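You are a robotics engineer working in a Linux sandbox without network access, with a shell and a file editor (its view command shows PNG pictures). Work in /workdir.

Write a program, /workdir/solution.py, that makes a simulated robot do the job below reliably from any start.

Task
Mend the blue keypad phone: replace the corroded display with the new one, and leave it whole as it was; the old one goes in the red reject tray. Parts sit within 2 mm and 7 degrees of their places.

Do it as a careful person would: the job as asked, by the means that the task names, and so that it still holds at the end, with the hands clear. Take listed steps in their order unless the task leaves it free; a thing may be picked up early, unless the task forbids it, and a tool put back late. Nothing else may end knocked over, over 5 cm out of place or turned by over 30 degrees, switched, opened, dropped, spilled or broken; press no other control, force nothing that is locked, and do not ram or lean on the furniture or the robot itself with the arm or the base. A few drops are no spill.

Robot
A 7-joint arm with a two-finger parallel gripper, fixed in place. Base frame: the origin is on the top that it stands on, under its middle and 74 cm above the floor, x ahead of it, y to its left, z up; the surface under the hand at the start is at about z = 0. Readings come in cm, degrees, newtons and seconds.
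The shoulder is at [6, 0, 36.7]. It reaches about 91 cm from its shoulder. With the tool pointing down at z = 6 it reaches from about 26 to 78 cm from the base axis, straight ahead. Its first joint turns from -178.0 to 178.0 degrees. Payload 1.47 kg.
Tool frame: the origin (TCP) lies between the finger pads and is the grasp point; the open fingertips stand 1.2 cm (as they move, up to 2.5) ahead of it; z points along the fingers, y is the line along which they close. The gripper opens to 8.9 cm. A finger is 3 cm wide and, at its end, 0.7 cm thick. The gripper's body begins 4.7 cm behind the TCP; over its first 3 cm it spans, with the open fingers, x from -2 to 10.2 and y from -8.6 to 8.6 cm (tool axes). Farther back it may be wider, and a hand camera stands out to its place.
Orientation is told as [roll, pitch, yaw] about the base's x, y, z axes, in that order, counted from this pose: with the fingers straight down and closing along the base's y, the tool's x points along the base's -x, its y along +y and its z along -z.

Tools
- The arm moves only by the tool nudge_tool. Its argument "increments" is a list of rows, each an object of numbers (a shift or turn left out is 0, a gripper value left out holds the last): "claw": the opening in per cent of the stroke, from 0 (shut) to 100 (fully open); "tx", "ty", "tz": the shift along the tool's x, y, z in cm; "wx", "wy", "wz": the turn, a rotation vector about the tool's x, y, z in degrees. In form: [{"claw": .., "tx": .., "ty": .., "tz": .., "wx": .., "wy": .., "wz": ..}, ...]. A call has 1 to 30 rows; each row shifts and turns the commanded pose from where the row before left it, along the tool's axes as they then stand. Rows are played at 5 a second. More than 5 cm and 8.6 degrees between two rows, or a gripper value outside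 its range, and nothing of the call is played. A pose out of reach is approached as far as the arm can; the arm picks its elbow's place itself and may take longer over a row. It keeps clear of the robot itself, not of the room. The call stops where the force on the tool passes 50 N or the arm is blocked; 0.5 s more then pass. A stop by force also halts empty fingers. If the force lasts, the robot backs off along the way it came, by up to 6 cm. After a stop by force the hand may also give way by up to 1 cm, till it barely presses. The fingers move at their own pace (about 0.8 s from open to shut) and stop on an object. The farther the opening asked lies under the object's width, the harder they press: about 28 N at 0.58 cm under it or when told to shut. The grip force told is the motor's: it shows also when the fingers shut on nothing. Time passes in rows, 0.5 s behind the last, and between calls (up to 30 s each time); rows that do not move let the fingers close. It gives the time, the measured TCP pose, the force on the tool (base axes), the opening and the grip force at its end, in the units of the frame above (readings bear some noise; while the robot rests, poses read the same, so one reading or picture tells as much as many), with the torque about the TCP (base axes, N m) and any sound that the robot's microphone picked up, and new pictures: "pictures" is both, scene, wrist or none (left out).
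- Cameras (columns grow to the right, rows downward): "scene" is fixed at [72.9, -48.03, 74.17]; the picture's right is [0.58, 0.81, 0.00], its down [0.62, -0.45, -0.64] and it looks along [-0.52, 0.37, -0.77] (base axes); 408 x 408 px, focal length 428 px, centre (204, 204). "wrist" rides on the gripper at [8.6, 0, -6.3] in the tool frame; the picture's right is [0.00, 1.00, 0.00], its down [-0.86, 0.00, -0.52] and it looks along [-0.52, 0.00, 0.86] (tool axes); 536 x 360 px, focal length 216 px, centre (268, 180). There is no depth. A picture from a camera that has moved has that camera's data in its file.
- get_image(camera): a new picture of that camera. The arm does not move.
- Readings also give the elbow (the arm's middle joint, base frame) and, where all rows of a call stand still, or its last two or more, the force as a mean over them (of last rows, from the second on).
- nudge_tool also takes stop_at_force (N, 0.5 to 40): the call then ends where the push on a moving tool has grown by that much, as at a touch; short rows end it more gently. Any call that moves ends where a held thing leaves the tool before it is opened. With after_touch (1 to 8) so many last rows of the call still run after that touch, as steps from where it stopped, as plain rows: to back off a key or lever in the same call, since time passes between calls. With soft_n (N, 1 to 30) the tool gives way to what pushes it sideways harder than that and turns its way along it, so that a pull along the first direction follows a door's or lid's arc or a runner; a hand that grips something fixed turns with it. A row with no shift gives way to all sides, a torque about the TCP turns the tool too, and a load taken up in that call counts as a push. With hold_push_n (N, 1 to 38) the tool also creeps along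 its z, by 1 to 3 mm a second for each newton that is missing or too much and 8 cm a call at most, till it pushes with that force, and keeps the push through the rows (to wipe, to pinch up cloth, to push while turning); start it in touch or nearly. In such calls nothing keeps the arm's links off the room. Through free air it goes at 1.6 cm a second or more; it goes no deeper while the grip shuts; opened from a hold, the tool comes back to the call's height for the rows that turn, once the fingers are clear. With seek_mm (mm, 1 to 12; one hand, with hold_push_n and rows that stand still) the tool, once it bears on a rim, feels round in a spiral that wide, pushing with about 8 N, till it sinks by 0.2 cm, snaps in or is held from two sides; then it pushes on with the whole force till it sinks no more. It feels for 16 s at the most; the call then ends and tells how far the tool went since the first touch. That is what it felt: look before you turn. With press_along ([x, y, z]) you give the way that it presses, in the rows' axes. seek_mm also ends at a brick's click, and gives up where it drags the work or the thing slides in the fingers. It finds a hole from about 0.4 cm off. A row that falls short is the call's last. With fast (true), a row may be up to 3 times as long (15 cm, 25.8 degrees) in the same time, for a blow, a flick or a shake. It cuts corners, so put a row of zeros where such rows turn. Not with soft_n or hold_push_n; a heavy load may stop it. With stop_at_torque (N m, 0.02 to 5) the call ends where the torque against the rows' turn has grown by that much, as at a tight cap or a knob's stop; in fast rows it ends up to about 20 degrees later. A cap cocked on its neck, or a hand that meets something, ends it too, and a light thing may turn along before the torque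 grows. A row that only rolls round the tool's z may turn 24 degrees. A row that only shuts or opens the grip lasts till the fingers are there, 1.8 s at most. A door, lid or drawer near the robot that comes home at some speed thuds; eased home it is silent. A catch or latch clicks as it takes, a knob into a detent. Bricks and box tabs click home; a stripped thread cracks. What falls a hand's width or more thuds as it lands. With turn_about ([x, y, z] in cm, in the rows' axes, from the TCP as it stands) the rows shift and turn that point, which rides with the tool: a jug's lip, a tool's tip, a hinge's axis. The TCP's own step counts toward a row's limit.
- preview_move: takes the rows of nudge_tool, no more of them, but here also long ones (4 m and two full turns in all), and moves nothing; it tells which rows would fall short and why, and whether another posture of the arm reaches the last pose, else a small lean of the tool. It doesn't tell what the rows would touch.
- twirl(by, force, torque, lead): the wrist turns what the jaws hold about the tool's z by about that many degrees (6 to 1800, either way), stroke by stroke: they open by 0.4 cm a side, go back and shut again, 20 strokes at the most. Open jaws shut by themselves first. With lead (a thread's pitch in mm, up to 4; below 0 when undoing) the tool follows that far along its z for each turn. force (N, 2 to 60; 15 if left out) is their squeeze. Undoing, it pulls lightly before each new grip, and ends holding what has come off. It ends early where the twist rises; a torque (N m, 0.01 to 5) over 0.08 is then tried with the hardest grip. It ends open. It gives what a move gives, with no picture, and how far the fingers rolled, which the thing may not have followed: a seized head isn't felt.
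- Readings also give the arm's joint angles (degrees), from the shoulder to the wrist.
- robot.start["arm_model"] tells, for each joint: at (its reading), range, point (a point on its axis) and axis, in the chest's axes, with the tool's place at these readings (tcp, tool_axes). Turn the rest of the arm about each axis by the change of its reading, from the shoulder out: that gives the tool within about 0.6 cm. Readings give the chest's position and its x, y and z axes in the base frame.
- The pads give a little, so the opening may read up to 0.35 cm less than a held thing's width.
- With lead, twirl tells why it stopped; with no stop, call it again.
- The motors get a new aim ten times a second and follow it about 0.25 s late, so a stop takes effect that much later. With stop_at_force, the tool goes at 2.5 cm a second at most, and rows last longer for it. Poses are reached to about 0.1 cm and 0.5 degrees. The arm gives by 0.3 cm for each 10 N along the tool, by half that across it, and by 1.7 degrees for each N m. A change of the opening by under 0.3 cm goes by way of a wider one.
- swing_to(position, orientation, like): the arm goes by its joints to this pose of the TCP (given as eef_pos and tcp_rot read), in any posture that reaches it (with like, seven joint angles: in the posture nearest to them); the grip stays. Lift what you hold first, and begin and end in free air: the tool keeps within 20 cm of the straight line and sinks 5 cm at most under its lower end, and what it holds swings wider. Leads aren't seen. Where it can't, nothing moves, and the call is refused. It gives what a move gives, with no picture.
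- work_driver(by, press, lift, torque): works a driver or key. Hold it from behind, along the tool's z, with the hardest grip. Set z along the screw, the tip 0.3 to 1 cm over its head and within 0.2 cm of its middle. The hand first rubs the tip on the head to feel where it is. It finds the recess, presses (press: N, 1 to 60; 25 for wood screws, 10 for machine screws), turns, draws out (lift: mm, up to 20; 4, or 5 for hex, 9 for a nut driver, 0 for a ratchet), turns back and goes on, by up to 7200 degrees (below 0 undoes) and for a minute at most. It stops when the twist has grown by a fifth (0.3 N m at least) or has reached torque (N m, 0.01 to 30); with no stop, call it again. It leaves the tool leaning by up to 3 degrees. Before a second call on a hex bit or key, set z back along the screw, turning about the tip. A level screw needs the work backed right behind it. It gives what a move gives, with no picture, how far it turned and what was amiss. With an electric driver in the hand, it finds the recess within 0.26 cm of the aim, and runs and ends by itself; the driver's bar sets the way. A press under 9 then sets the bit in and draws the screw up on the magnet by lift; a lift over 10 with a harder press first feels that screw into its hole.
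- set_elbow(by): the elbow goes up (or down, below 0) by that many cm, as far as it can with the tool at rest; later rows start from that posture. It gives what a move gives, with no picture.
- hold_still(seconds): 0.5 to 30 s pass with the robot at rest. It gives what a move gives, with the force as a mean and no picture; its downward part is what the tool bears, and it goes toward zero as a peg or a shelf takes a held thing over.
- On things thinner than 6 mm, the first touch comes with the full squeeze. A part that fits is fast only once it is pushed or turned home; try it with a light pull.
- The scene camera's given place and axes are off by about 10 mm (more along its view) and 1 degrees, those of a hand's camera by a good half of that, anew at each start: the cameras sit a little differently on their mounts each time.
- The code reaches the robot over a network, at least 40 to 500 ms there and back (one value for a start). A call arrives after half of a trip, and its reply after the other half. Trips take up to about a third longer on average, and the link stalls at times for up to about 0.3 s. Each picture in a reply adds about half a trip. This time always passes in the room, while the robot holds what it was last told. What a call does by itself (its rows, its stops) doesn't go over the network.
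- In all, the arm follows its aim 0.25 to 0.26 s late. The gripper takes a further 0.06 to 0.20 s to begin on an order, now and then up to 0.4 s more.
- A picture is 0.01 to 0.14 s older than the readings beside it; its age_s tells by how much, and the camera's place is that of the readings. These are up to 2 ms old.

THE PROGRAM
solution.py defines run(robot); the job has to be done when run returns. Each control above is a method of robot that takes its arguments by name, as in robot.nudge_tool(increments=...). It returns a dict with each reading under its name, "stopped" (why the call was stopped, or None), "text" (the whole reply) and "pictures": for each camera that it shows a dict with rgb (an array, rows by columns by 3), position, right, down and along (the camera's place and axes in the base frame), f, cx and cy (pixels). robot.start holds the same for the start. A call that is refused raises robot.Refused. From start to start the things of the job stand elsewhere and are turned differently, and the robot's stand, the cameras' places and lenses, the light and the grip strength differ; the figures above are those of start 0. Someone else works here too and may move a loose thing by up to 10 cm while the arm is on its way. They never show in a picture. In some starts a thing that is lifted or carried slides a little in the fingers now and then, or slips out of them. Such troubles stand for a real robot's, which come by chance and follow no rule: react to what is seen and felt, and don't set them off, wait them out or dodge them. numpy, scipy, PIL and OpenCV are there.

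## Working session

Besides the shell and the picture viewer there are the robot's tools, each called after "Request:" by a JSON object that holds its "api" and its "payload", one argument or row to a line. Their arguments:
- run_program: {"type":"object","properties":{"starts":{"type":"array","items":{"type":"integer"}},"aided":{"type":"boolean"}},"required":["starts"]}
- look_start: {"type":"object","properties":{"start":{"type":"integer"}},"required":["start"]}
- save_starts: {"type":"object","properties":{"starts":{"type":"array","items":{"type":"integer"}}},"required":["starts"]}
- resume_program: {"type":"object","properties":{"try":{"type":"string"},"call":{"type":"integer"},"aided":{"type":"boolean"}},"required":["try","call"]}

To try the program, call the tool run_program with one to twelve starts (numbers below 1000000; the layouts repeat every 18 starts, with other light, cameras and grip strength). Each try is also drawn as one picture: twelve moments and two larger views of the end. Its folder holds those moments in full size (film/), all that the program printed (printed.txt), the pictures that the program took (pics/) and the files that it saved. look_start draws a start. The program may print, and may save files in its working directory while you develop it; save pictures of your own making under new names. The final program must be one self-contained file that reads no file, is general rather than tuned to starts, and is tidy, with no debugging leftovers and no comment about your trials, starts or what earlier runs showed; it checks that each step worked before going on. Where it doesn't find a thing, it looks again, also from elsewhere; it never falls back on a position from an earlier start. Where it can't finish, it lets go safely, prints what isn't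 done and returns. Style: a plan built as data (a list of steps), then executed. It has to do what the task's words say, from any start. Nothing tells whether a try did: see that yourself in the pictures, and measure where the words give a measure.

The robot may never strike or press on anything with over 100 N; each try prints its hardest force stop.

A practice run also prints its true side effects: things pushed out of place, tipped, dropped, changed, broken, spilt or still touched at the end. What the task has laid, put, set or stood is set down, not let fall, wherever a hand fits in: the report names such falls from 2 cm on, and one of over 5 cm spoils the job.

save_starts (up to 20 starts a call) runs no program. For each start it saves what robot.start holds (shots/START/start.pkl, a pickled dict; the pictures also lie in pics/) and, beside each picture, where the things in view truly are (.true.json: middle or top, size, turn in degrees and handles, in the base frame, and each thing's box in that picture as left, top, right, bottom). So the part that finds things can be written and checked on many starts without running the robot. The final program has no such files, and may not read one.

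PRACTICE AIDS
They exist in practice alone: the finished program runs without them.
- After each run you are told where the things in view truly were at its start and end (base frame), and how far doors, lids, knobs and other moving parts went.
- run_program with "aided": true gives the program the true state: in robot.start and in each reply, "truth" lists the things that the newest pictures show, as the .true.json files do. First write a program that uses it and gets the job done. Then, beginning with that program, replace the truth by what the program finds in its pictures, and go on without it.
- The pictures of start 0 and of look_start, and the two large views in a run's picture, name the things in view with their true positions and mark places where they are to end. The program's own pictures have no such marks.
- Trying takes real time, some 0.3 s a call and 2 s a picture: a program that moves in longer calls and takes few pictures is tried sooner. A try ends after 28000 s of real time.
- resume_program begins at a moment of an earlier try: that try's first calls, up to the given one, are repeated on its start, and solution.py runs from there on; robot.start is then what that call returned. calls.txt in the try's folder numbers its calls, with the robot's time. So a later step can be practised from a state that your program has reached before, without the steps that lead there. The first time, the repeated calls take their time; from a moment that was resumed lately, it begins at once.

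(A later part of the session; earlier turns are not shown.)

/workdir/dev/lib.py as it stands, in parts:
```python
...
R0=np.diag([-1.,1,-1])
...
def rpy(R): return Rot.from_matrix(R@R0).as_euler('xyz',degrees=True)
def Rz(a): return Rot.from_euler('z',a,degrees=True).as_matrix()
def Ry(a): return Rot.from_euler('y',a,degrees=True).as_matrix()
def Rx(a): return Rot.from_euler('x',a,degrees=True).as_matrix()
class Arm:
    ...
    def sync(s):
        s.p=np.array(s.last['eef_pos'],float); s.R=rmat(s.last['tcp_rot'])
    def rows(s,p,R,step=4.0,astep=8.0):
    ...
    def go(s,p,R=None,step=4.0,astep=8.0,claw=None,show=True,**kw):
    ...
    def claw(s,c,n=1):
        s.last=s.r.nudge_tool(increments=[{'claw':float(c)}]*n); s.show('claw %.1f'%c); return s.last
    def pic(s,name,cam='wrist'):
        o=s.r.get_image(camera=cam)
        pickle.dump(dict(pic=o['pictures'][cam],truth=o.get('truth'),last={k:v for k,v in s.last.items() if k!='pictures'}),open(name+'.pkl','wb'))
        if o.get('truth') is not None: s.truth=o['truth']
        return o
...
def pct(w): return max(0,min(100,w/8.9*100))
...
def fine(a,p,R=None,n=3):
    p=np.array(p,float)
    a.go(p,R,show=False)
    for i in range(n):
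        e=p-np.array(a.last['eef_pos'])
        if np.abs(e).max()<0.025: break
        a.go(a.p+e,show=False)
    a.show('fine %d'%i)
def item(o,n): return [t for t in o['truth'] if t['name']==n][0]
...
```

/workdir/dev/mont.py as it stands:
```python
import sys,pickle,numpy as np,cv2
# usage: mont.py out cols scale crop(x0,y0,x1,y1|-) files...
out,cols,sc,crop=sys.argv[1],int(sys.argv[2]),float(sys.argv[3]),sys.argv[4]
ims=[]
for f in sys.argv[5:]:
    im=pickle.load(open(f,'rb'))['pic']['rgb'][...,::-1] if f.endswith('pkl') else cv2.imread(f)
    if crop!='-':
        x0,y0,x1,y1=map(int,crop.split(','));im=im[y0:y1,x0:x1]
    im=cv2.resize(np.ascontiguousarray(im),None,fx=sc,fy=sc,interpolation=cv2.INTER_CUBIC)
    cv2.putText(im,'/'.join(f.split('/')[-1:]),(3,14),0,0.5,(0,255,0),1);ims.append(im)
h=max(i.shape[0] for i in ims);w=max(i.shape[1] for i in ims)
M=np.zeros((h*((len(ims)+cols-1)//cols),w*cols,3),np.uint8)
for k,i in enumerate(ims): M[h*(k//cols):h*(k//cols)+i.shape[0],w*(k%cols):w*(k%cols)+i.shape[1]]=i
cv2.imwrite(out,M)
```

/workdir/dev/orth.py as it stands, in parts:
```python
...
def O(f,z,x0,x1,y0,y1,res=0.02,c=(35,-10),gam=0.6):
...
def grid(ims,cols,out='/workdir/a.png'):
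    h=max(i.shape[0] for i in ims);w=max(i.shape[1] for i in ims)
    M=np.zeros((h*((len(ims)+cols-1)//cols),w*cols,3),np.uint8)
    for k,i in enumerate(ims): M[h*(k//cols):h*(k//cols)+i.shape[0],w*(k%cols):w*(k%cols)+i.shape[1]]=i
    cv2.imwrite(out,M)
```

Request:
{"api": "run_program", "payload": {
  "starts": [0,11,16,18],
  "aided": true
}}

```text
start 0: the program ran to its end; ended at 175 s after 163 calls; force stops 0; side effects: none; picture: runs/010_start0/film.png
truly, at the start (base frame, cm): new display middle [54.2, -9.5, 1.6], turned 17.0 degrees; phone fascia middle [35.0, -10.0, 2.2], turned 0.0 degrees; grey inner housing middle [35.0, -10.0, 2.7], turned 0.0 degrees; blue battery cover middle [35.0, -10.0, 3.7], turned 0.0 degrees; tray top [16.5, -15.5, 0.4], turned -7.0 degrees; red reject tray middle [16.5, -15.5, 1.0], turned -7.0 degrees; small parts board middle [54.2, -9.5, 0.7], turned 17.0 degrees; leaflet middle [36.0, 11.2, 13.3], turned 0.0 degrees
truly, at the end (base frame, cm): keypad middle [37.6, -10.0, 2.2], turned 0.0 degrees; new display middle [32.0, -10.0, 2.2], turned 0.0 degrees; red circuit board middle [54.4, -21.7, 1.3], turned -4.0 degrees; round speaker middle [50.6, -21.5, 2.2], turned 6.0 degrees; purple keypad-phone battery middle [46.5, -20.6, 2.0], turned -6.0 degrees; phone fascia middle [35.0, -10.0, 2.2], turned 0.0 degrees; grey inner housing middle [44.7, -20.4, 1.3], turned -6.0 degrees; blue battery cover middle [34.4, -22.0, 0.4], turned -3.0 degrees; corroded display middle [16.3, -15.6, 0.7], turned 2.0 degrees; tray top [16.5, -15.5, 0.4], turned -7.0 degrees; leaflet middle [36.0, 11.2, 13.3], turned 0.0 degrees; small parts board middle [54.2, -9.5, 0.7], turned 17.0 degrees;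 red reject tray middle [16.5, -15.5, 1.0], turned -7.0 degrees
-0.03  1.85] yaw 0.1 tilt 0 w 4.46 28.3
CHK near red circuit board inhand [-0.06 -0.01  1.89] yaw 0.1 tilt 0 w 4.46 26.7
  set red circuit board z touch 2.08 end 2.08 want 1.70
CHK left red circuit board inhand [-1.27  0.24  4.75] yaw 0.1 tilt 15 w 5.51 0.0
CHK up corroded display inhand [0.07 0.04 2.36] yaw 0.1 tilt 0 w 3.82 26.8
CHK over corroded display inhand [0.01 0.04 2.44] yaw 0.1 tilt 0 w 3.82 27.5
CHK near corroded display inhand [ 0.1  -0.02  2.44] yaw 0.1 tilt 0 w 3.82 27.1
  set corroded display z touch 3.31 end 3.31 want 0.55
CHK left corroded display inhand [-0.12  0.19 15.79] yaw 2.1 tilt 0 w 4.8 0.1
CHK up new display inhand [ 0.   -0.01  2.29] yaw -0.1 tilt 0 w 3.83 27.3
CHK over new display inhand [0.03 0.02 2.23] yaw 0.2 tilt 0 w 3.83 27.1
CHK near new display inhand [0.04 0.03 2.24] yaw -0.3 tilt 0 w 3.83 26.5
  set new display z touch 2.16 end 2.16 want 2.19
CHK left new display inhand [ 0.05 -0.04  4.21] yaw -0.3 tilt 0 w 4.83 0.0
  EVENT stopped in row 3: the held thing left the tool; the commanded pose is now the measured one
CHK up red circuit board inhand [-1.09  0.29  4.76] yaw 2.1 tilt 15 w 3.86 0.1
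CHK over red circuit board inhand [-17.25 -11.56   4.65] yaw 2.1 tilt 15 w 3.86 0.0
CHK near red circuit board inhand [-17.16 -11.57   3.61] yaw 2.1 tilt 15 w 3.86 0.0
  set red circuit board z touch 2.52 end 2.52 want 2.17
CHK left red circuit board inhand [-17.18 -11.65   4.74] yaw 2.1 tilt 15 w 5.48 0.0
  EVENT 135.8 stopped in row 1: the held thing left the tool; the commanded pose is now the measured one [] [49.35, -21.83, 6.94] 5.19
CHK up grey inner housing inhand [4.99 0.34 5.6 ] yaw 0.2 tilt 4 w 5.19 2.4
CHK over grey inner housing inhand [ -9.54 -11.41   6.05] yaw 0.1 tilt 4 w 4.74 0.0
CHK near grey inner housing inhand [ -9.4  -11.49   3.91] yaw 0.1 tilt 4 w 4.74 0.1
  set grey inner housing z touch 2.03 end 2.01 want 2.27
CHK left grey inner housing inhand [ -9.45 -11.34   5.84] yaw 0.0 tilt 4 w 6.37 0.0
  EVENT 158.5 stopped in row 9: the held thing left the tool; the commanded pose is now the measured one [] [34.95, -21.88, 3.01] 5.02
CHK up blue battery cover inhand [ 0.58 -0.14  6.64] yaw -3.0 tilt 0 w 4.95 0.1
CHK over blue battery cover inhand [  0.59 -12.18   6.72] yaw -2.9 tilt 0 w 4.95 0.1
CHK near blue battery cover inhand [  0.56 -12.03   5.74] yaw -2.9 tilt 0 w 4.95 0.0
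  set blue battery cover z touch 2.55 end 2.16 want 3.44
CHK left blue battery cover inhand [  0.68 -12.05   6.45] yaw -3.0 tilt 0 w 6.64 0.0

start 11: the program ran to its end; ended at 169 s after 166 calls; force stops 13, the hardest at 79 N; side effects: none; picture: runs/010_start11/film.png
truly, at the start (base frame, cm): new display middle [12.7, -55.8, 1.6], turned -54.0 degrees; phone fascia middle [10.0, -35.0, 2.2], turned -90.0 degrees; grey inner housing middle [10.0, -35.0, 2.7], turned -90.0 degrees; blue battery cover middle [10.0, -35.0, 3.7], turned -90.0 degrees; tray top [12.3, -18.6, 0.4], turned -115.0 degrees; red reject tray middle [12.3, -18.6, 1.0], turned -115.0 degrees; small parts board middle [12.7, -55.8, 0.7], turned -54.0 degrees; leaflet middle [32.2, -36.1, 13.3], turned -90.0 degrees
truly, at the end (base frame, cm): 
1.32  1.48] yaw -8.7 tilt 3 w 3.92 0.0
  set red circuit board z touch 2.72 end 2.72 want 2.17
CHK left red circuit board inhand [-7.11 -1.08  2.75] yaw -0.7 tilt 1 w 5.52 0.0
  EVENT 121.7 None ['the forearm leant on something, up to 10 N'] [8.41, -36.66, 3.79] 6.39
  EVENT 122.4 None ['the forearm leant on something, up to 5 N'] [8.33, -36.74, 3.77] 6.39
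CHK up grey inner housing inhand [ -6.62 -15.71   4.18] yaw -53.0 tilt 173 w 5.48 24.8
CHK over grey inner housing inhand [-10.11 -19.1    4.21] yaw -52.9 tilt 173 w 5.48 24.3
  EVENT 131.9 stopped in row 3: the force on the tool passed its limit at 79 N (the readings are from after the stop); the commanded pose is now the measured one [] [16.12, -27.54, 3.87] 5.48
  EVENT 132.8 stopped in row 2: the force on the tool passed its limit at 53 N (the readings are from after the stop); the commanded pose is now the measured one [] [16.11, -27.63, 3.98] 5.48
  EVENT 133.8 stopped in row 2: the force on the tool passed its limit at 53 N (the readings are from after the stop); the commanded pose is now the measured one [] [16.1, -27.76, 4.1] 5.48
CHK near grey inner housing inhand [ -9.86 -18.67   0.15] yaw -51.3 tilt 173 w 5.48 23.4
  set grey inner housing z touch 1.85 end 1.07 want 2.36
  EVENT 141.4 stopped in row 3: the force on the tool passed its limit at 54 N (the readings are from after the stop); the commanded pose is now the measured one [] [15.65, -27.67, 3.14] 6.24
CHK left grey inner housing inhand [ -9.84 -18.07  -1.8 ] yaw -51.0 tilt 173 w 6.24 1.4
  EVENT 142.5 stopped in row 3: the force on the tool passed its limit at 64 N (the readings are from after the stop); the commanded pose is now the measured one [] [15.33, -27.56, 3.1] 6.65
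  EVENT 143.5 stopped in row 2: the force on the tool passed its limit at 56 N (the readings are from after the stop); the commanded pose is now the measured one [] [15.31, -27.5, 2.98] 7.53
  EVENT 144.9 stopped in row 2: the force on the tool passed its limit at 74 N (the readings are from after the stop); the commanded pose is now the measured one [] [14.86, -27.74, 3.22] 6.28
CHK up blue battery cover inhand [ -6.82 -16.3   -1.85] yaw 7.9 tilt 9 w 5.03 0.1
CHK over blue battery cover inhand [ -7.31 -19.95   3.05] yaw 14.1 tilt 9 w 4.79 0.0
CHK near blue battery cover inhand [ 3.15 -6.1   5.26] yaw 12.4 tilt 9 w 4.98 0.0
  set blue battery cover z touch 2.45 end 1.42 want 3.39
CHK left blue battery cover inhand [ -7.43 -19.21   3.78] yaw 15.4 tilt 9 w 6.08 0.0

start 16: the program ran to its end; ended at 152 s after 148 calls; force stops 0; side effects: none; picture: runs/010_start16/film.png
truly, at the start (base frame, cm): new display middle [56.5, 7.8, 1.6], turned -32.0 degrees; phone fascia middle [35.0, 10.0, 2.2], turned 0.0 degrees; grey inner housing middle [35.0, 10.0, 2.7], turned 0.0 degrees; blue battery cover middle [35.0, 10.0, 3.7], turned 0.0 degrees; tray top [16.5, 14.2, 0.4], turned 15.0 degrees; leaflet middle [35.0, 32.4, 13.3], turned 0.0 degrees; small parts board middle [56.5, 7.8, 0.7], turned -32.0 degrees; red reject tray middle [16.5, 14.2, 1.0], turned 15.0 degrees
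truly, at the end (base frame, cm): phone fascia middle [35.0, 10.0, 2.2], turned 0.0 degrees; grey inner housing middle [35.0, 10.0, 2.8], turned 0.0 degrees; blue battery cover middle [35.0, 10.0, 3.8], turned 0.0 degrees; corroded display middle [16.4, 14.1, 0.7], turned 0.0 degrees; leaflet middle [35.0, 32.4, 13.3], turned 0.0 degrees; red reject tray middle [16.5, 14.2, 1.0], turned 15.0 degrees; small parts board middle [56.5, 7.8, 0.7], turned -32.0 degrees
red circuit board inhand [-0.14 -0.01  1.86] yaw 0.0 tilt 0 w 4.5 16.6
CHK over red circuit board inhand [-0.11  0.06  1.85] yaw -0.1 tilt 0 w 4.5 16.5
CHK near red circuit board inhand [-0.16 -0.    1.87] yaw 0.0 tilt 0 w 4.5 16.8
  set red circuit board z touch 1.65 end 1.65 want 1.70
CHK left red circuit board inhand [-0.26 -0.04  4.08] yaw 0.0 tilt 0 w 5.46 0.0
CHK up corroded display inhand [ 0.01 -0.01  2.35] yaw 0.0 tilt 0 w 3.8 14.1
CHK over corroded display inhand [-15.35  -4.14   2.35] yaw -0.1 tilt 0 w 3.8 13.5
CHK near corroded display inhand [-15.39  -4.12   1.51] yaw 0.0 tilt 0 w 3.8 13.8
  set corroded display z touch 3.20 end 3.20 want 0.55
CHK left corroded display inhand [-15.38  -3.99   6.25] yaw 0.0 tilt 0 w 4.82 0.2
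CHK up new display inhand [-0.06 -0.06  2.28] yaw -0.3 tilt 0 w 3.81 14.0
CHK over new display inhand [-0.03  0.    2.29] yaw 0.0 tilt 0 w 3.81 14.0
CHK near new display inhand [-0.03  0.02  2.28] yaw 0.0 tilt 0 w 3.81 14.0
  set new display z touch 2.18 end 2.18 want 2.10
CHK left new display inhand [-0.07  0.03  4.22] yaw 0.0 tilt 0 w 4.84 0.1
CHK up red circuit board inhand [-0.06  0.03  1.83] yaw 0.0 tilt 0 w 4.49 16.7
CHK over red circuit board inhand [-0.08  0.01  1.81] yaw 0.0 tilt 0 w 4.49 17.2
CHK near red circuit board inhand [-0.06 -0.03  1.82] yaw 0.0 tilt 0 w 4.49 16.7
  set red circuit board z touch 2.44 end 2.44 want 2.14
CHK left red circuit board inhand [0.01 0.22 3.45] yaw 0.0 tilt 3 w 5.43 0.1
CHK up grey inner housing inhand [-0.06 -0.    1.79] yaw -0.1 tilt 0 w 5.39 16.3
CHK over grey inner housing inhand [ 0.03 -0.01  1.75] yaw -0.1 tilt 0 w 5.39 16.9
CHK near grey inner housing inhand [-0.11 -0.04  1.87] yaw -0.1 tilt 0 w 5.39 16.5
  EVENT 128.0 None ['heard: snap'] [35.08, 10.04, 3.83] 5.44
  set grey inner housing z touch 2.40 end 1.60 want 2.28
CHK left grey inner housing inhand [-0.08 -0.06  4.45] yaw -0.2 tilt 0 w 6.47 0.0
CHK up blue battery cover inhand [0.08 0.01 1.93] yaw -0.3 tilt 0 w 5.54 13.9
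CHK over blue battery cover inhand [0.02 0.06 1.88] yaw -0.1 tilt 0 w 5.54 13.7
CHK near blue battery cover inhand [ 0.04 -0.04  1.89] yaw -0.1 tilt 0 w 5.54 14.4
  EVENT 144.4 stopped in row 7: the force on the tool changed by as much as was asked; the commanded pose now lies on the row's line, as far along as the tool got ['heard: snap'] [34.99, 10.04, 5.7] 5.54
  set blue battery cover z touch 3.51 end 2.53 want 3.43
CHK left blue battery cover inhand [-0.09 -0.1   3.37] yaw -0.2 tilt 0 w 6.55 0.0

start 18: the program ran to its end; ended at 233 s after 159 calls; force stops 0; side effects: none; picture: runs/010_start18/film.png
truly, at the start (base frame, cm): new display middle [54.2, -9.5, 1.6], turned 17.0 degrees; phone fascia middle [35.0, -10.0, 2.2], turned 0.0 degrees; grey inner housing middle [35.0, -10.0, 2.7], turned 0.0 degrees; blue battery cover middle [35.0, -10.0, 3.7], turned 0.0 degrees; tray top [16.5, -15.5, 0.4], turned -7.0 degrees; small parts board middle [54.2, -9.5, 0.7], turned 17.0 degrees; leaflet middle [36.0, 11.2, 13.3], turned 0.0 degrees; red reject tray middle [16.5, -15.5, 1.0], turned -7.0 degrees
truly, at the end (base frame, cm): new display middle [34.0, -2.2, 0.3], turned -6.0 degrees; phone fascia middle [35.0, -10.0, 2.2], turned 0.0 degrees; grey inner housing middle [35.0, -10.0, 2.7], turned 0.0 degrees; blue battery cover middle [35.0, -10.0, 3.7], turned 0.0 degrees; corroded display middle [16.8, -15.6, 0.7], turned -2.0 degrees; tray top [16.5, -15.5, 0.4], turned -7.0 degrees; leaflet middle [36.0, 11.2, 13.3], turned 0.0 degrees; red reject tray middle [16.5, -15.5, 1.0], turned -7.0 degrees; small parts board middle [54.2, -9.5, 0.7], turned 17.0 degrees
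CHK left red circuit board inhand [-0.23 -0.01  4.09] yaw 0.1 tilt 0 w 5.51 0.0
CHK up corroded display inhand [-0.07 -0.01  2.47] yaw 0.6 tilt 0 w 3.79 24.6
CHK over corroded display inhand [-0.02  0.06  2.47] yaw 0.7 tilt 0 w 3.79 23.9
CHK near corroded display inhand [-0.05  0.07  2.45] yaw 0.7 tilt 0 w 3.79 25.0
  set corroded display z touch 2.32 end 2.32 want 0.55
CHK left corroded display inhand [ 0.27  0.42 14.82] yaw -2.4 tilt 0 w 4.81 0.0
CHK up new display inhand [ 0.06 -0.03  2.26] yaw -0.2 tilt 1 w 3.8 24.2
  EVENT 133.9 stopped in row 6: the held thing left the tool; the commanded pose is now the measured one ['heard: thud'] [33.83, -10.62, 15.37] 3.19
CHK over new display inhand [-0.39  8.62 14.95] yaw -7.3 tilt 0 w 3.19 0.0
CHK near new display inhand [-2.25  7.84  4.83] yaw -7.4 tilt 0 w 3.19 0.1
  set new display z touch 2.25 end 2.25 want 2.19
CHK left new display inhand [-2.28  7.89  6.08] yaw -7.4 tilt 0 w 4.81 0.1
CHK up red circuit board inhand [-0.2  -0.05  1.91] yaw 0.0 tilt 0 w 4.46 27.6
CHK over red circuit board inhand [-0.25  0.03  1.91] yaw 0.0 tilt 0 w 4.46 26.7
CHK near red circuit board inhand [-0.21  0.01  1.96] yaw 0.0 tilt 0 w 4.46 27.7
  set red circuit board z touch 2.50 end 2.50 want 2.19
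CHK left red circuit board inhand [-0.32 -0.06  3.56] yaw 0.0 tilt 6 w 5.52 0.1
CHK up grey inner housing inhand [-0.11  0.06  1.82] yaw 0.0 tilt 0 w 5.41 28.0
CHK over grey inner housing inhand [0.02 0.   1.84] yaw 0.0 tilt 0 w 5.41 27.6
CHK near grey inner housing inhand [-0.06  0.04  1.8 ] yaw 0.0 tilt 0 w 5.41 27.1
  EVENT 197.2 stopped in row 10: the force on the tool changed by as much as was asked; the commanded pose now lies on the row's line, as far along as the tool got ['heard: snap'] [34.96, -9.99, 4.51] 5.41
  set grey inner housing z touch 2.41 end 2.28 want 2.30
CHK left grey inner housing inhand [ 0.05 -0.15  4.52] yaw 0.0 tilt 0 w 6.4 0.0
CHK up blue battery cover inhand [-0.11 -0.02  1.86] yaw 0.0 tilt 0 w 5.55 21.0
CHK over blue battery cover inhand [-0.1  -0.05  1.93] yaw 0.1 tilt 0 w 5.55 21.8
CHK near blue battery cover inhand [-0.05  0.02  1.96] yaw 0.0 tilt 0 w 5.55 21.7
  EVENT 223.5 stopped in row 10: the force on the tool changed by as much as was asked; the commanded pose now lies on the row's line, as far along as the tool got ['heard: snap'] [34.94, -10.0, 5.57] 5.55
  set blue battery cover z touch 3.38 end 2.62 want 3.42
CHK left blue battery cover inhand [ 0.08 -0.07  3.45] yaw -0.1 tilt 0 w 6.55 0.0
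```

```bash
cd /workdir; for s in 0 11 16 18; do echo == $s; head -16 runs/010_start$s/printed.txt | grep -v 'CHK up\|CHK near' | sed 's/stopped in row .*the force on the tool changed.*got/TOUCH/' | cut -c1-200; done; R=runs/010_start0; python3 dev/mont.py a.png 3 1 - $R/07*.pkl $R/08*.pkl $R/11*.pkl $R/12*.pkl runs/010_start11/film/*0[2-3]*.png; ls runs/010_start11/film
```

```text
== 0
  EVENT 11.7 None ['heard: pop'] [34.94, -10.03, 6.4] 5.56
CHK over blue battery cover inhand [ 0.02 -0.07  1.95] yaw 0.0 tilt 0 w 5.56 24.3
  set blue battery cover z touch 0.11 end 0.11 want 0.10
CHK left blue battery cover inhand [-0.1   0.12  6.8 ] yaw -0.1 tilt 0 w 6.6 0.0
  EVENT 30.2 None ['heard: pop'] [35.01, -9.92, 5.28] 5.42
  EVENT 33.3 stopped in row 5: the held thing left the tool; the commanded pose is now the measured one [] [48.96, -22.06, 7.22] 4.78
CHK over grey inner housing inhand [3.97 2.65 5.91] yaw 5.1 tilt 4 w 4.78 0.1
  set grey inner housing z touch 0.66 end 0.66 want 0.40
CHK left grey inner housing inhand [3.9  1.61 5.81] yaw 4.1 tilt 4 w 6.44 0.0
CHK over red circuit board inhand [-0.08 -0.03  1.85] yaw 0.1 tilt 0 w 4.46 28.3
== 11
  EVENT 11.8 None ['heard: pop'] [10.04, -34.96, 6.36] 5.56
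  EVENT 13.7 stopped in row 2: the arm was blocked (forearm on something outside); the commanded pose is now the measured one ['the forearm leant on something, up to 31 N'] [7.39, -34.99, 7.41] 5.59
CHK over blue battery cover inhand [0.   0.01 1.91] yaw -0.1 tilt 0 w 5.59 16.6
  set blue battery cover z touch 3.34 end 3.34 want 0.10
CHK left blue battery cover inhand [ 0.07 -0.51  4.75] yaw 0.0 tilt 10 w 6.62 0.0
  EVENT 22.0 None ['heard: pop'] [13.88, -34.43, 7.12] 7.26
  EVENT 22.9 stopped in row 1: the force on the tool passed its limit at 54 N (the readings are from after the stop); the commanded pose is now the measured one [] [13.33, -34.48, 6.42] 7.52
  EVENT 30.9 None ['the forearm leant on something, up to 4 N'] [7.41, -37.99, 7.11] 5.46
CHK over grey inner housing inhand [0.11 0.01 1.71] yaw 0.6 tilt 1 w 5.46 24.9
  EVENT 32.5 None ['the forearm leant on something, up to 9 N'] [7.02, -38.42, 4.22] 5.45
  set grey inner housing z touch 2.02 end 2.02 want 0.40
  EVENT 37.1 None ['the forearm leant on something, up to 5 N'] [6.82, -38.55, 4.17] 6.42
== 16
  EVENT 8.1 None ['heard: pop'] [34.94, 10.06, 6.37] 5.58
CHK over blue battery cover inhand [-0.02  0.05  1.91] yaw 0.0 tilt 0 w 5.58 14.4
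  set blue battery cover z touch 0.10 end 0.10 want 0.10
CHK left blue battery cover inhand [ 0.12 -0.06  6.83] yaw 0.0 tilt 0 w 6.61 0.1
  EVENT 21.7 None ['heard: pop'] [35.0, 10.01, 5.27] 5.39
CHK over grey inner housing inhand [-0.04 -0.05  1.78] yaw 0.1 tilt 0 w 5.39 16.2
  set grey inner housing z touch 0.42 end 0.42 want 0.40
CHK left grey inner housing inhand [-0.08  0.06  6.27] yaw 0.1 tilt 0 w 6.43 0.1
CHK over red circuit board inhand [-0.11  0.06  1.85] yaw -0.1 tilt 0 w 4.5 16.5
  set red circuit board z touch 1.65 end 1.65 want 1.70
== 18
  EVENT 10.1 None ['heard: pop'] [34.9, -10.07, 6.46] 5.57
CHK over blue battery cover inhand [ 0.   -0.01  1.89] yaw 0.0 tilt 0 w 5.57 21.4
  set blue battery cover z touch 0.10 end 0.10 want 0.10
CHK left blue battery cover inhand [-0.08  0.27  6.71] yaw 0.0 tilt 0 w 6.63 0.0
  EVENT 38.7 None ['heard: pop'] [34.91, -9.99, 5.34] 5.42
CHK over grey inner housing inhand [-0.05 -0.03  1.69] yaw 0.1 tilt 0 w 5.42 27.4
  set grey inner housing z touch 0.44 end 0.44 want 0.40
CHK left grey inner housing inhand [-0.04 -0.02  6.39] yaw 0.0 tilt 0 w 6.42 0.0
CHK over red circuit board inhand [-0.17 -0.02  1.94] yaw 0.1 tilt 0 w 4.46 27.5
  set red circuit board z touch 1.71 end 1.71 want 1.70
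00_0s.png
01_12s.png
02_29s.png
03_40s.png
04_56s.png
05_68s.png
06_89s.png
07_100s.png
08_119s.png
09_132s.png
10_156s.png
11_169s.png
```

View /workdir/a.png

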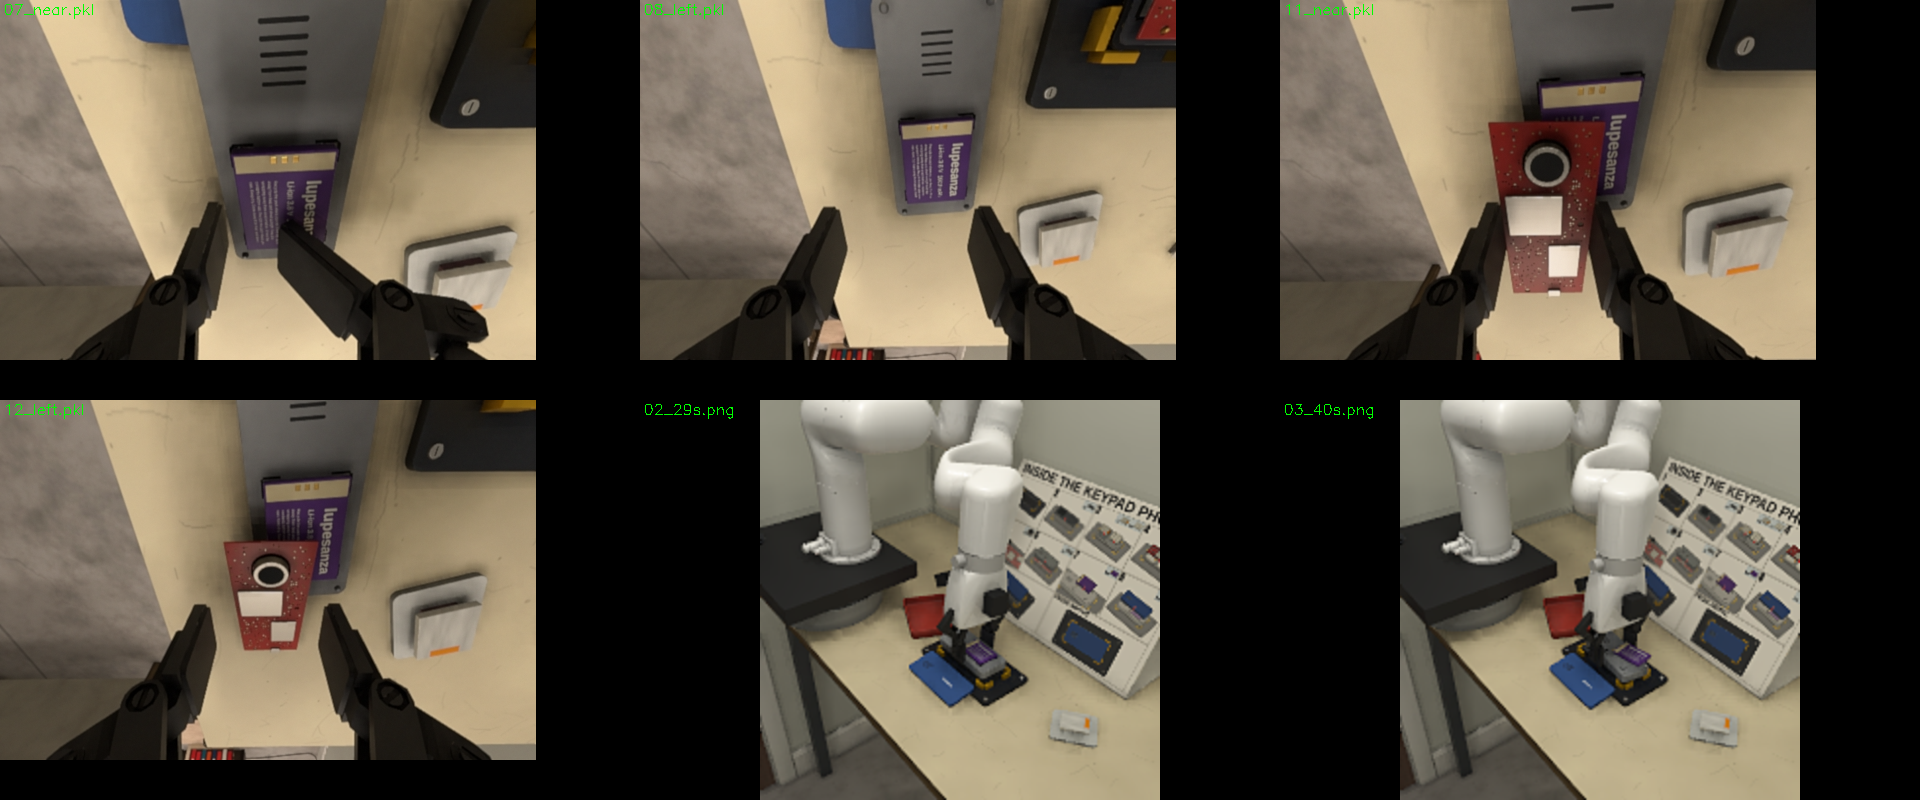

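```bash
cd /workdir; cat > dev/e10.py <<'EOF'
def run(robot):
    a=Arm(robot); f=open('log.txt','w')
    def L(*x): print(*x,file=f,flush=True)
    W={t['name']:t for t in robot.start['truth']}
    t=W['blue battery cover']; o=np.array(t['centre'][:2]+[0.]); yaw=t['yaw']; Rp=Rz(yaw)
    def P(x,y,z): return o+Rp@[x,y,z]
    R=Rp@R0
    if (R[:,0]@(o-[6,0,0]))<0: R=Rz(180)@R
    def st(tag):
        l=a.last; L(tag,l['eef_pos'],l['tcp_rot'],l['joint angles'],l['elbow'],l['stopped'],[x for x in l['text'].split('\n') if x.startswith(('the ','heard'))])
    st('start')
    a.go(list(a.p[:2])+[33],show=False,claw=55); a.go(P(-3,-5,33),show=False); st('over')
    a.last=robot.swing_to(position=list(P(-3,-5,25)),orientation=list(rpy(R))); a.sync(); st('swing')
    for p in [P(0,0,12),P(0,0,6.6),P(0,-12,6.6),P(0,-12,2.5),P(-14,-12,2.5),P(-14,-12,7),P(0,0,7),P(4,0,7),P(4,0,12)]:
        a.go(p,R,show=False); st(str(np.round(p,1)))
    t=W['new display']; c=np.array(t['centre'])
    for k in range(4):
        for lean in (0,20,-20):
            Rg=Rz(t['yaw']+90*k)@R0@Ry(lean); g=c-[0,0,0.15]-Rg[:,2]*2.4
            if Rg[:,0]@(c-[6,0,0])<-4: continue
            p0,Rs=a.p.copy(),a.R.copy()
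            r1=a.rows(g-Rg[:,2]*9,Rg,100,400); a.p,a.R=g-Rg[:,2]*9,Rg; r2=a.rows(g,Rg,100,400); a.p,a.R=p0,Rs
            out=robot.preview_move(increments=r1+r2)
            L(k,lean,np.round(Rg[:,0],2),np.round(Rg[:,2],2),out['text'] if isinstance(out,dict) else out, list(out) if k==0 and lean==0 else '')
EOF
cat dev/lib.py dev/e10.py > solution.py
```

```text
(no output)
```

Request:
{"api": "run_program", "payload": {
  "starts": [17,6],
  "aided": true
}}

```text
start 17: the program ran to its end; ended at 21 s after 19 calls; force stops 0; side effects: none; picture: runs/011_start17/film.png
truly, at the start (base frame, cm): new display middle [16.7, -5.6, 1.6], turned -141.0 degrees; phone fascia middle [30.0, -5.0, 2.2], turned 180.0 degrees; grey inner housing middle [30.0, -5.0, 2.7], turned 180.0 degrees; blue battery cover middle [30.0, -5.0, 3.7], turned 180.0 degrees; tray top [52.8, 1.4, 0.4], turned -145.0 degrees; leaflet middle [29.9, -27.0, 13.3], turned 179.0 degrees; small parts board middle [16.6, -5.6, 0.7], turned -141.0 degrees
truly, at the end (base frame, cm): new display middle [16.7, -5.6, 1.6], turned -141.0 degrees; phone fascia middle [30.0, -5.0, 2.2], turned 180.0 degrees; grey inner housing middle [30.0, -5.0, 2.7], turned 180.0 degrees; blue battery cover middle [30.0, -5.0, 3.7], turned 180.0 degrees; tray top [52.8, 1.4, 0.4], turned -145.0 degrees; small parts board middle [16.6, -5.6, 0.7], turned -141.0 degrees; leaflet middle [29.9, -27.0, 13.3], turned 179.0 degrees; red reject tray middle [52.8, 1.4, 1.0], turned -145.0 degrees

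start 6: the program ran to its end; ended at 22 s after 18 calls; force stops 0; side effects: none; picture: runs/011_start6/film.png
truly, at the start (base frame, cm): new display middle [20.7, -2.5, 1.6], turned -123.0 degrees; phone fascia middle [24.7, 10.6, 2.2], turned -135.0 degrees; grey inner housing middle [24.7, 10.6, 2.7], turned -135.0 degrees; blue battery cover middle [24.7, 10.6, 3.7], turned -135.0 degrees; tray top [37.9, 19.9, 0.4], turned -143.0 degrees; red reject tray middle [37.9, 19.9, 1.0], turned -143.0 degrees; leaflet middle [40.6, -5.2, 13.3], turned -135.0 degrees; small parts board middle [20.7, -2.5, 0.7], turned -123.0 degrees
truly, at the end (base frame, cm): new display middle [20.7, -2.5, 1.6], turned -123.0 degrees; grey inner housing middle [24.7, 10.6, 2.7], turned -135.0 degrees; blue battery cover middle [24.7, 10.6, 3.7], turned -135.0 degrees; tray top [37.9, 19.9, 0.4], turned -143.0 degrees; small parts board middle [20.7, -2.5, 0.7], turned -123.0 degrees; leaflet middle [40.6, -5.2, 13.3], turned -135.0 degrees; red reject tray middle [37.9, 19.9, 1.0], turned -143.0 degrees
```

```bash
cd /workdir; for s in 17 6; do cut -c1-700 runs/011_start$s/log.txt; done
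```

```text
start [26.14, -24.21, 30.86] [0.0, 0.0, 0.0] [-56.3, -29.9, 5.5, 147.7, 3.1, 62.1, 127.0] [0.52, 8.61, 64.71] None []
over [33.02, 0.05, 33.06] [-0.1, 0.0, 0.0] [-38.3, -48.8, 30.7, 150.2, 23.3, 75.5, 157.0] [-7.23, 13.66, 59.18] None []
swing [33.02, 0.02, 24.98] [0.0, 0.0, -179.9] [43.8, -47.2, -43.2, 159.7, -34.3, 63.2, 28.3] [-5.08, -15.48, 59.51] None []
[30. -5. 12.] [29.98, -5.1, 11.9] [-0.1, -0.1, 180.0] [41.9, -24.9, -69.5, 170.4, -52.7, 29.7, 23.2] [1.28, -11.04, 63.98] None []
[30.  -5.   6.6] [30.05, -5.05, 6.59] [-0.1, 0.2, -179.9] [117.5, -10.2, -145.6, 167.9, -57.5, 6.6, 28.7] [12.85, -6.93, 64.58] None []
[30.   7.   6.6] [29.99, 7.13, 6.66] [0.0, 0.1, 179.9] [140.7, -11.3, -140.2, 166.9, -58.9, 8.4, 58.6] [15.63, -3.38, 64.9] None []
[30.   7.   2.5] [30.08, 7.08, 2.5] [-0.1, 0.1, 179.8] [147.3, -27.0, -151.1, 157.1, -95.3, 12.6, 89.1] [22.17, -7.11, 60.81] None []
[44.   7.   2.5] [43.93, 7.05, 2.46] [-0.1, -0.1, 179.9] [142.7, -38.8, -141.9, 137.5, -66.7, 24.8, 58.8] [24.98, -10.53, 57.37] None []
[44.  7.  7.] [43.87, 7.02, 7.05] [0.0, 0.1, 179.9] [134.1, -31.5, -131.4, 141.5, -56.4, 28.0, 51.2] [21.54, -10.4, 60.09] None []
[30. -5.  7.] [29.86, -4.95, 7.01] [-0.1, 0.2, 179.9] [101.7, -10.9, -130.6, 168.1, -60.5, 9.3, 30.9] [11.72, -7.91, 64.94] None []
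[26. -5.  7.] [25.98, -4.96, 7.01] [0.0, 0.1, 179.9] [97.1, -5.2, -131.4, 174.6, -64.0, 4.2, 29.6] [10.52, -5.78, 65.68] None []
[26. -5. 12.] [25.85, -5.05, 12.07] [0.0, 0.2, 179.9] [29.9, -40.1, -68.5, 177.1, -65.6, 41.0, 26.0] [-6.93, -12.81, 60.38] None []
0 0 [0.78 0.63 0.  ] [ 0.  0. -1.] would fall short: row 1, 2 (row 1: the arm would meet the robot's body; short by 7.5 cm and 31.0 degrees; no clear posture reaches the last pose from here; it does with the tool turned by [23.0, 19.0, 0.0] degrees about the base axes) ['stopped', 'text', 'would fall short', 'truth', 'pictures']
0 20 [0.73 0.59 0.34] [ 0.27  0.22 -0.94] would fall short: row 1, 2 (row 1: the arm would meet the robot's body; short by 11.4 cm and 39.0 degrees; no clear posture reaches the last pose from here) 
0 -20 [ 0.73  0.59 -0.34] [-0.27 -0.22 -0.94] would fall short: row 2 (row 2: the arm would meet the robot's body; short by 1.1 cm and 0.0 degrees; no clear posture reaches the last pose from here; it does with the tool turned by [11.0, 9.0, -5.0] degrees about the base axes) 
2 20 [-0.73 -0.59  0.34] [-0.27 -0.22 -0.94] would fall short: row 2 (row 2: joint 4, 7 at its end (1 is at the shoulder); short by 3.0 cm and 0.0 degrees; no clear posture reaches the last pose from here; it does with the tool turned by [-9.0, 12.0, 0.0] degrees about the base axes) 
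3 0 [ 0.63 -0.78  0.  ] [ 0.  0. -1.] would fall short: row 1, 2 (row 1: the arm would meet the robot's body; short by 6.8 cm and 37.0 degrees; no clear posture reaches the last pose from here; it does with the tool turned by [3.0, 30.0, 0.0] degrees about the base axes) 
3 20 [ 0.59 -0.73  0.34] [ 0.22 -0.27 -0.94] would fall short: row 1, 2 (row 1: the arm would meet the robot's body; short by 10.9 cm and 50.0 degrees; no clear posture reaches the last pose from here) 
3 -20 [ 0.59 -0.73 -0.34] [-0.22  0.27 -0.94] would fall short: row 2 (row 2: the arm would meet the robot's body; short by 3.3 cm and 0.0 degrees; no clear posture reaches the last pose from here; it does with the tool turned by [-18.0, 22.0, 10.0] degrees about the base axes) 
start [27.78, 29.44, 28.65] [0.0, 0.0, 0.0] [46.4, -17.3, 6.8, 141.5, 2.4, 55.7, -128.5] [3.09, -2.25, 66.22] None []
over [23.2, 16.32, 32.99] [0.0, 0.0, 0.0] [44.1, -49.7, -0.5, 155.7, -0.4, 74.0, -136.1] [-7.64, -13.17, 59.8] None []
swing [23.26, 16.25, 25.05] [-0.1, -0.2, -135.0] [27.7, -46.6, 16.2, 166.4, 13.6, 59.9, -13.0] [-10.3, -7.17, 60.51] None []
[24.7 10.6 12. ] [24.84, 10.58, 12.0] [0.0, 0.0, -135.0] [21.4, -20.6, 12.8, 179.6, 12.4, 21.0, -23.2] [0.53, -0.76, 65.68] None []
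[24.7 10.6  6.6] [24.87, 10.73, 6.61] [-0.2, 0.2, -135.0] [24.7, 3.3, 7.3, 177.7, 7.8, -1.1, -20.8] [12.36, 3.46, 65.85] None []
[16.2 19.1  6.6] [18.41, 16.68, 6.52] [0.1, 0.2, -134.9] [48.9, 3.3, 11.3, 178.9, 19.2, -2.4, -4.0] [9.82, 5.6, 65.7] None []
[16.2 19.1  2.5] [18.49, 16.7, 6.43] [0.1, 0.1, -134.9] [48.4, 3.7, 11.6, 178.7, 19.0, -2.6, -4.1] [9.69, 5.96, 65.45] None []
[26.1 29.   2.5] [28.45, 26.51, 6.55] [0.1, 0.1, -135.0] [60.6, 16.3, -8.2, 153.0, 11.8, 10.9, -3.9] [13.01, 11.1, 63.1] None []
[26.1 29.   7. ] [28.48, 26.47, 11.04] [0.1, 0.3, -134.9] [64.2, 6.0, -13.7, 154.5, 4.0, 19.4, 1.8] [10.75, 7.02, 65.2] None []
[24.7 10.6  7. ] [26.8, 8.04, 10.87] [-0.1, 0.3, -134.9] [41.6, -15.2, -30.4, 177.7, -26.1, 16.9, -7.9] [5.19, -4.11, 66.25] None []
[21.9  7.8  7. ] [24.15, 5.25, 10.99] [0.0, 0.4, -134.9] [56.6, -38.5, -69.8, 180.0, -69.8, 38.1, 11.5] [0.78, -16.8, 60.73] None []
[21.9  7.8 12. ] [24.04, 5.42, 16.05] [0.1, 0.3, -134.9] [53.4, -64.3, -58.7, 179.9, -58.8, 64.1, 8.3] [-5.38, -22.94, 51.78] None []
0 0 [0.54 0.84 0.  ] [ 0.  0. -1.] would fall short: row 2 (row 2: the arm would meet the robot's body; short by 5.5 cm and 0.0 degrees; another posture of the arm reaches the last pose) ['stopped', 'text', 'would fall short', 'truth', 'pictures']
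0 20 [0.51 0.79 0.34] [ 0.19  0.29 -0.94] would fall short: row 1, 2 (row 1: joint 4 at its end (1 is at the shoulder); short by 12.2 cm and 21.0 degrees; another posture of the arm reaches the last pose) 
0 -20 [ 0.51  0.79 -0.34] [-0.19 -0.29 -0.94] every row is in reach 
3 0 [ 0.84 -0.54  0.  ] [ 0.  0. -1.] would fall short: row 2 (row 2: the arm would meet the robot's body; short by 5.3 cm and 0.0 degrees; another posture of the arm reaches the last pose) 
3 20 [ 0.79 -0.51  0.34] [ 0.29 -0.19 -0.94] would fall short: row 1, 2 (row 1: joint 4 at its end (1 is at the shoulder); short by 8.2 cm and 71.0 degrees; no clear posture reaches the last pose from here; it does with the tool turned by [-12.0, 8.0, -5.0] degrees about the base axes) 
3 -20 [ 0.79 -0.51 -0.34] [-0.29  0.19 -0.94] every row is in reach 
```

```bash
cd /workdir; python3 -c "
import sys; sys.path.insert(0,'dev')
from orth import *
b=(-6.5,6.5,-3.2,3.2,.015)
grid([O('005_start0/in0',2.6,*b),O('005_start0/side0',2.6,*b),O('005_start0/in0',2.87,*b),O('005_start0/side0',2.87,*b),O('005_start0/in1',2.87,*b),O('006_start0/in0',2.5,*b)],2)"
```

```text
(no output)
```

View /workdir/a.png

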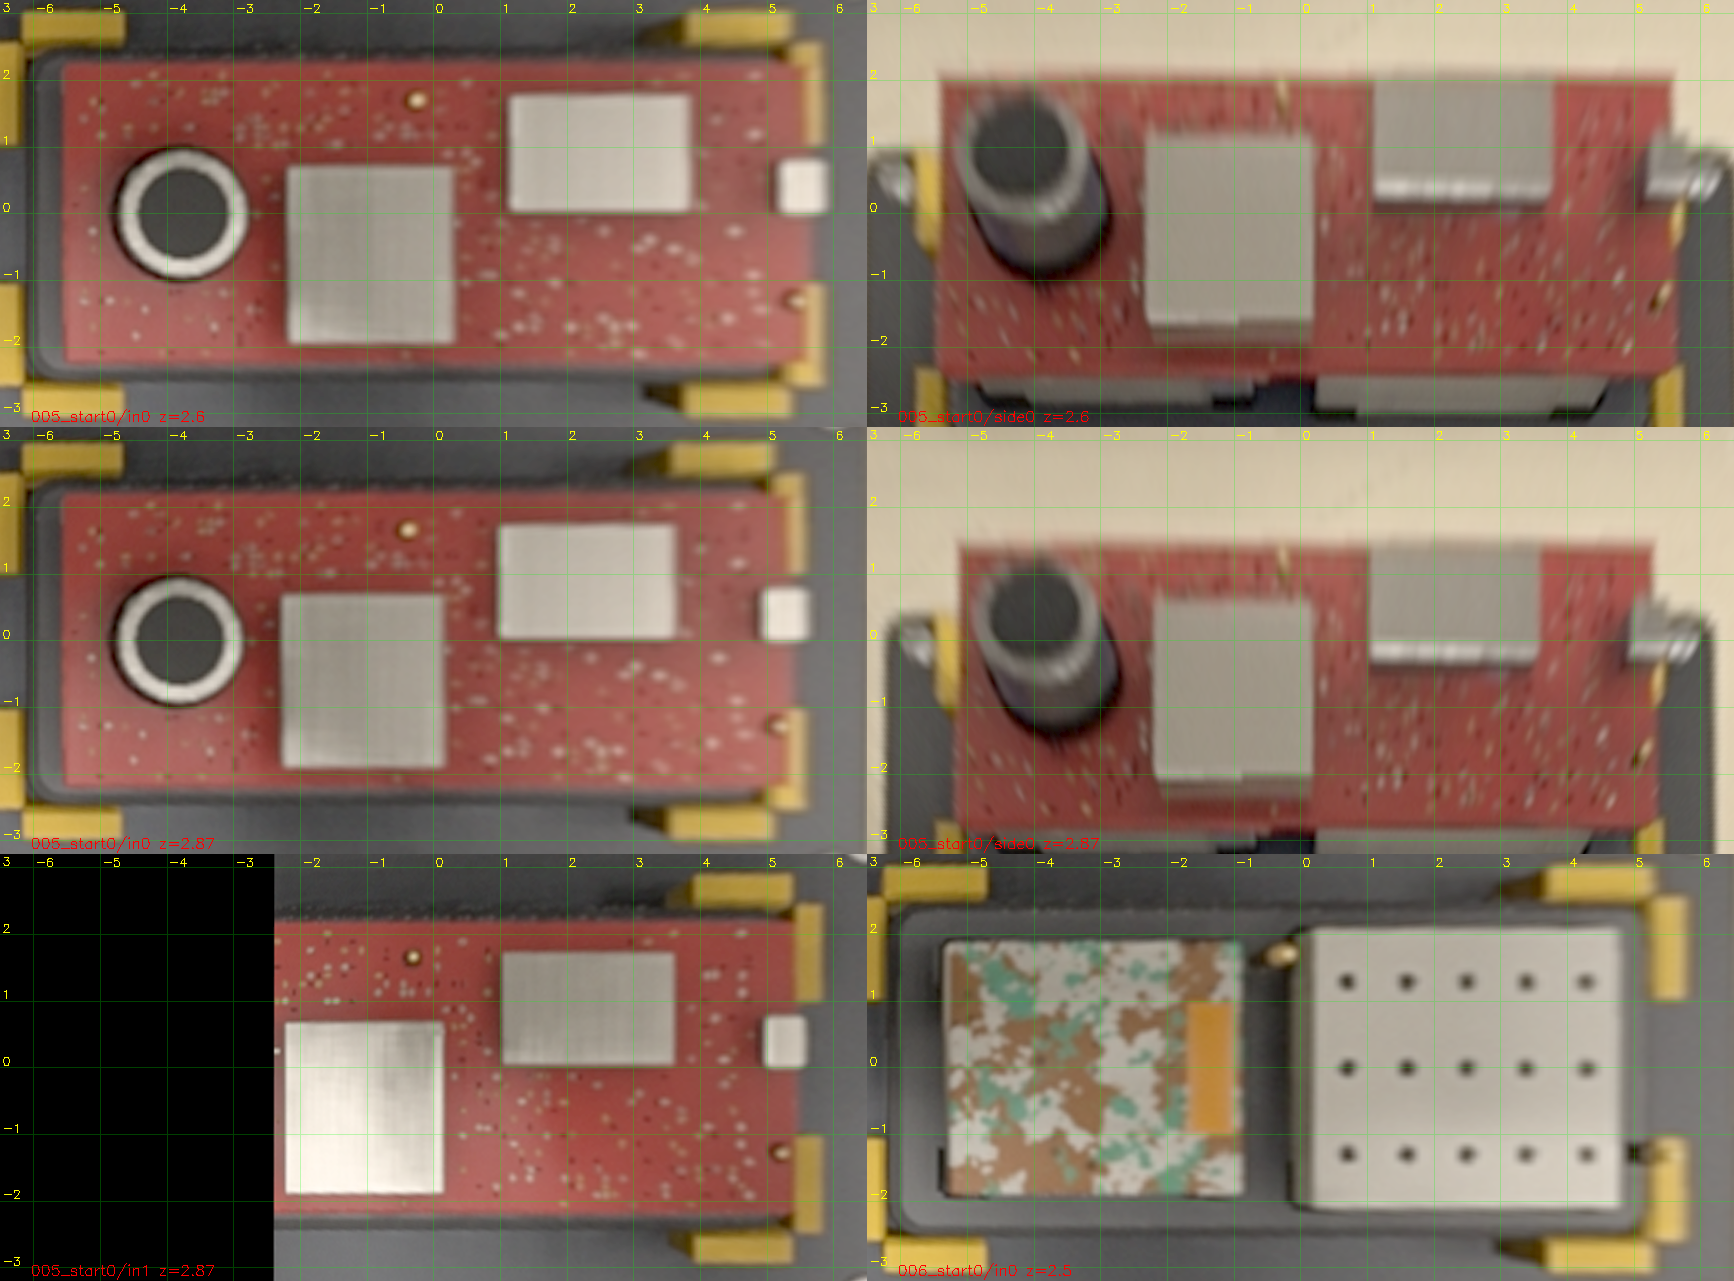

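```bash
cd /workdir; cat > dev/e8.py <<'EOF'
def run(robot):
    a=Arm(robot); f=open('log.txt','w')
    def L(*x): print(*x,file=f,flush=True)
    def st(tag): l=a.last; L('  ',tag,l['eef_pos'],l['contact_force'],l['width'],l['finger_force'],(l['stopped'] or '')[:50])
    a.show=lambda *x:None
    for k,(off,w,lean,roll,push) in enumerate([((-1.0,-0.6),2.6,0,0,0),((-1.0,-0.6),2.6,0,0,4),((-0.5,0),4.5,25,0,0),((-0.5,0),4.5,25,0,4),((-0.5,0),4.5,-15,0,4),((-0.5,0),4.5,0,5,4)]):
        a.sync()
        a.go([49.15,-2.52,7],R0,claw=pct(w+0.6))
        t=item(a.pic('x'),'red circuit board'); L('=====',off,w,lean,roll,push,t['centre'],t['yaw'])
        R=Rz(t['yaw'])@R0@Ry(lean)@Rx(roll); c=np.array(t['centre'])+Rz(t['yaw'])@[off[0]-0.1,off[1],0]
        low=R@[1.5*np.sign(-lean),0,2.4]; x,y=(c-low)[:2]; z=-low[2]
        fine(a,[x,y,z+0.8],R)
        a.go([x,y,z-0.5],step=0.1,stop_at_force=2); st('touch')
        if push: a.last=robot.nudge_tool(increments=[{}]*3+[{'claw':pct(w-.6)}]*5,hold_push_n=push)
        else: a.claw(pct(w-.6),4)
        st('shut'); a.sync(); z=a.p[2]
        a.go([x,y,z+1.2],step=0.3); st('lift'); t=item(a.pic('l%d'%k),'red circuit board'); L(t['centre'],t['yaw'],t['tilt'])
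        a.go([x,y,z-0.5],step=0.1,stop_at_force=2)
        a.claw(pct(w+.6),2)
EOF
cat dev/lib.py dev/e8.py > solution.py
```

```text
(no output)
```

Request:
{"api": "resume_program", "payload": {
  "try": "008_start0",
  "call": 133,
  "aided": true
}}

```text
start 0: the program ran to its end; ended at 257 s after 69 calls; force stops 0; side effects: keypad leaflet is still touched; picture: runs/012_start0/film.png
truly, at the start (base frame, cm): new display middle [54.2, -9.5, 1.6], turned 17.0 degrees; phone fascia middle [35.0, -10.0, 2.2], turned 0.0 degrees; grey inner housing middle [35.0, -10.0, 2.7], turned 0.0 degrees; blue battery cover middle [35.0, -10.0, 3.7], turned 0.0 degrees; tray top [16.5, -15.5, 0.4], turned -7.0 degrees; red reject tray middle [16.5, -15.5, 1.0], turned -7.0 degrees; small parts board middle [54.2, -9.5, 0.7], turned 17.0 degrees; leaflet middle [36.0, 11.2, 13.3], turned 0.0 degrees
truly, at the end (base frame, cm): keypad middle [37.6, -10.0, 2.2], turned 0.0 degrees; new display middle [32.0, -10.0, 2.2], turned 0.0 degrees; red circuit board middle [49.1, -2.6, 0.2], turned 0.0 degrees; round speaker middle [45.2, -2.6, 0.4], turned 0.0 degrees; purple keypad-phone battery middle [50.8, -21.0, 1.7], turned 0.0 degrees; phone fascia middle [35.0, -10.0, 2.2], turned 0.0 degrees; grey inner housing middle [48.9, -21.0, 0.9], turned 0.0 degrees; blue battery cover middle [35.0, -21.1, 0.4], turned 0.0 degrees; corroded display middle [18.0, -15.9, 0.7], turned 0.0 degrees; tray top [16.5, -15.7, 0.4], turned -7.0 degrees; small parts board middle [54.2, -9.5, 0.7], turned 17.0 degrees; leaflet middle [35.9, 11.5, 13.3], turned 1.0 degrees; red reject tray middle [16.5, -15.7, 1.0], turned -7.0 degrees
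```

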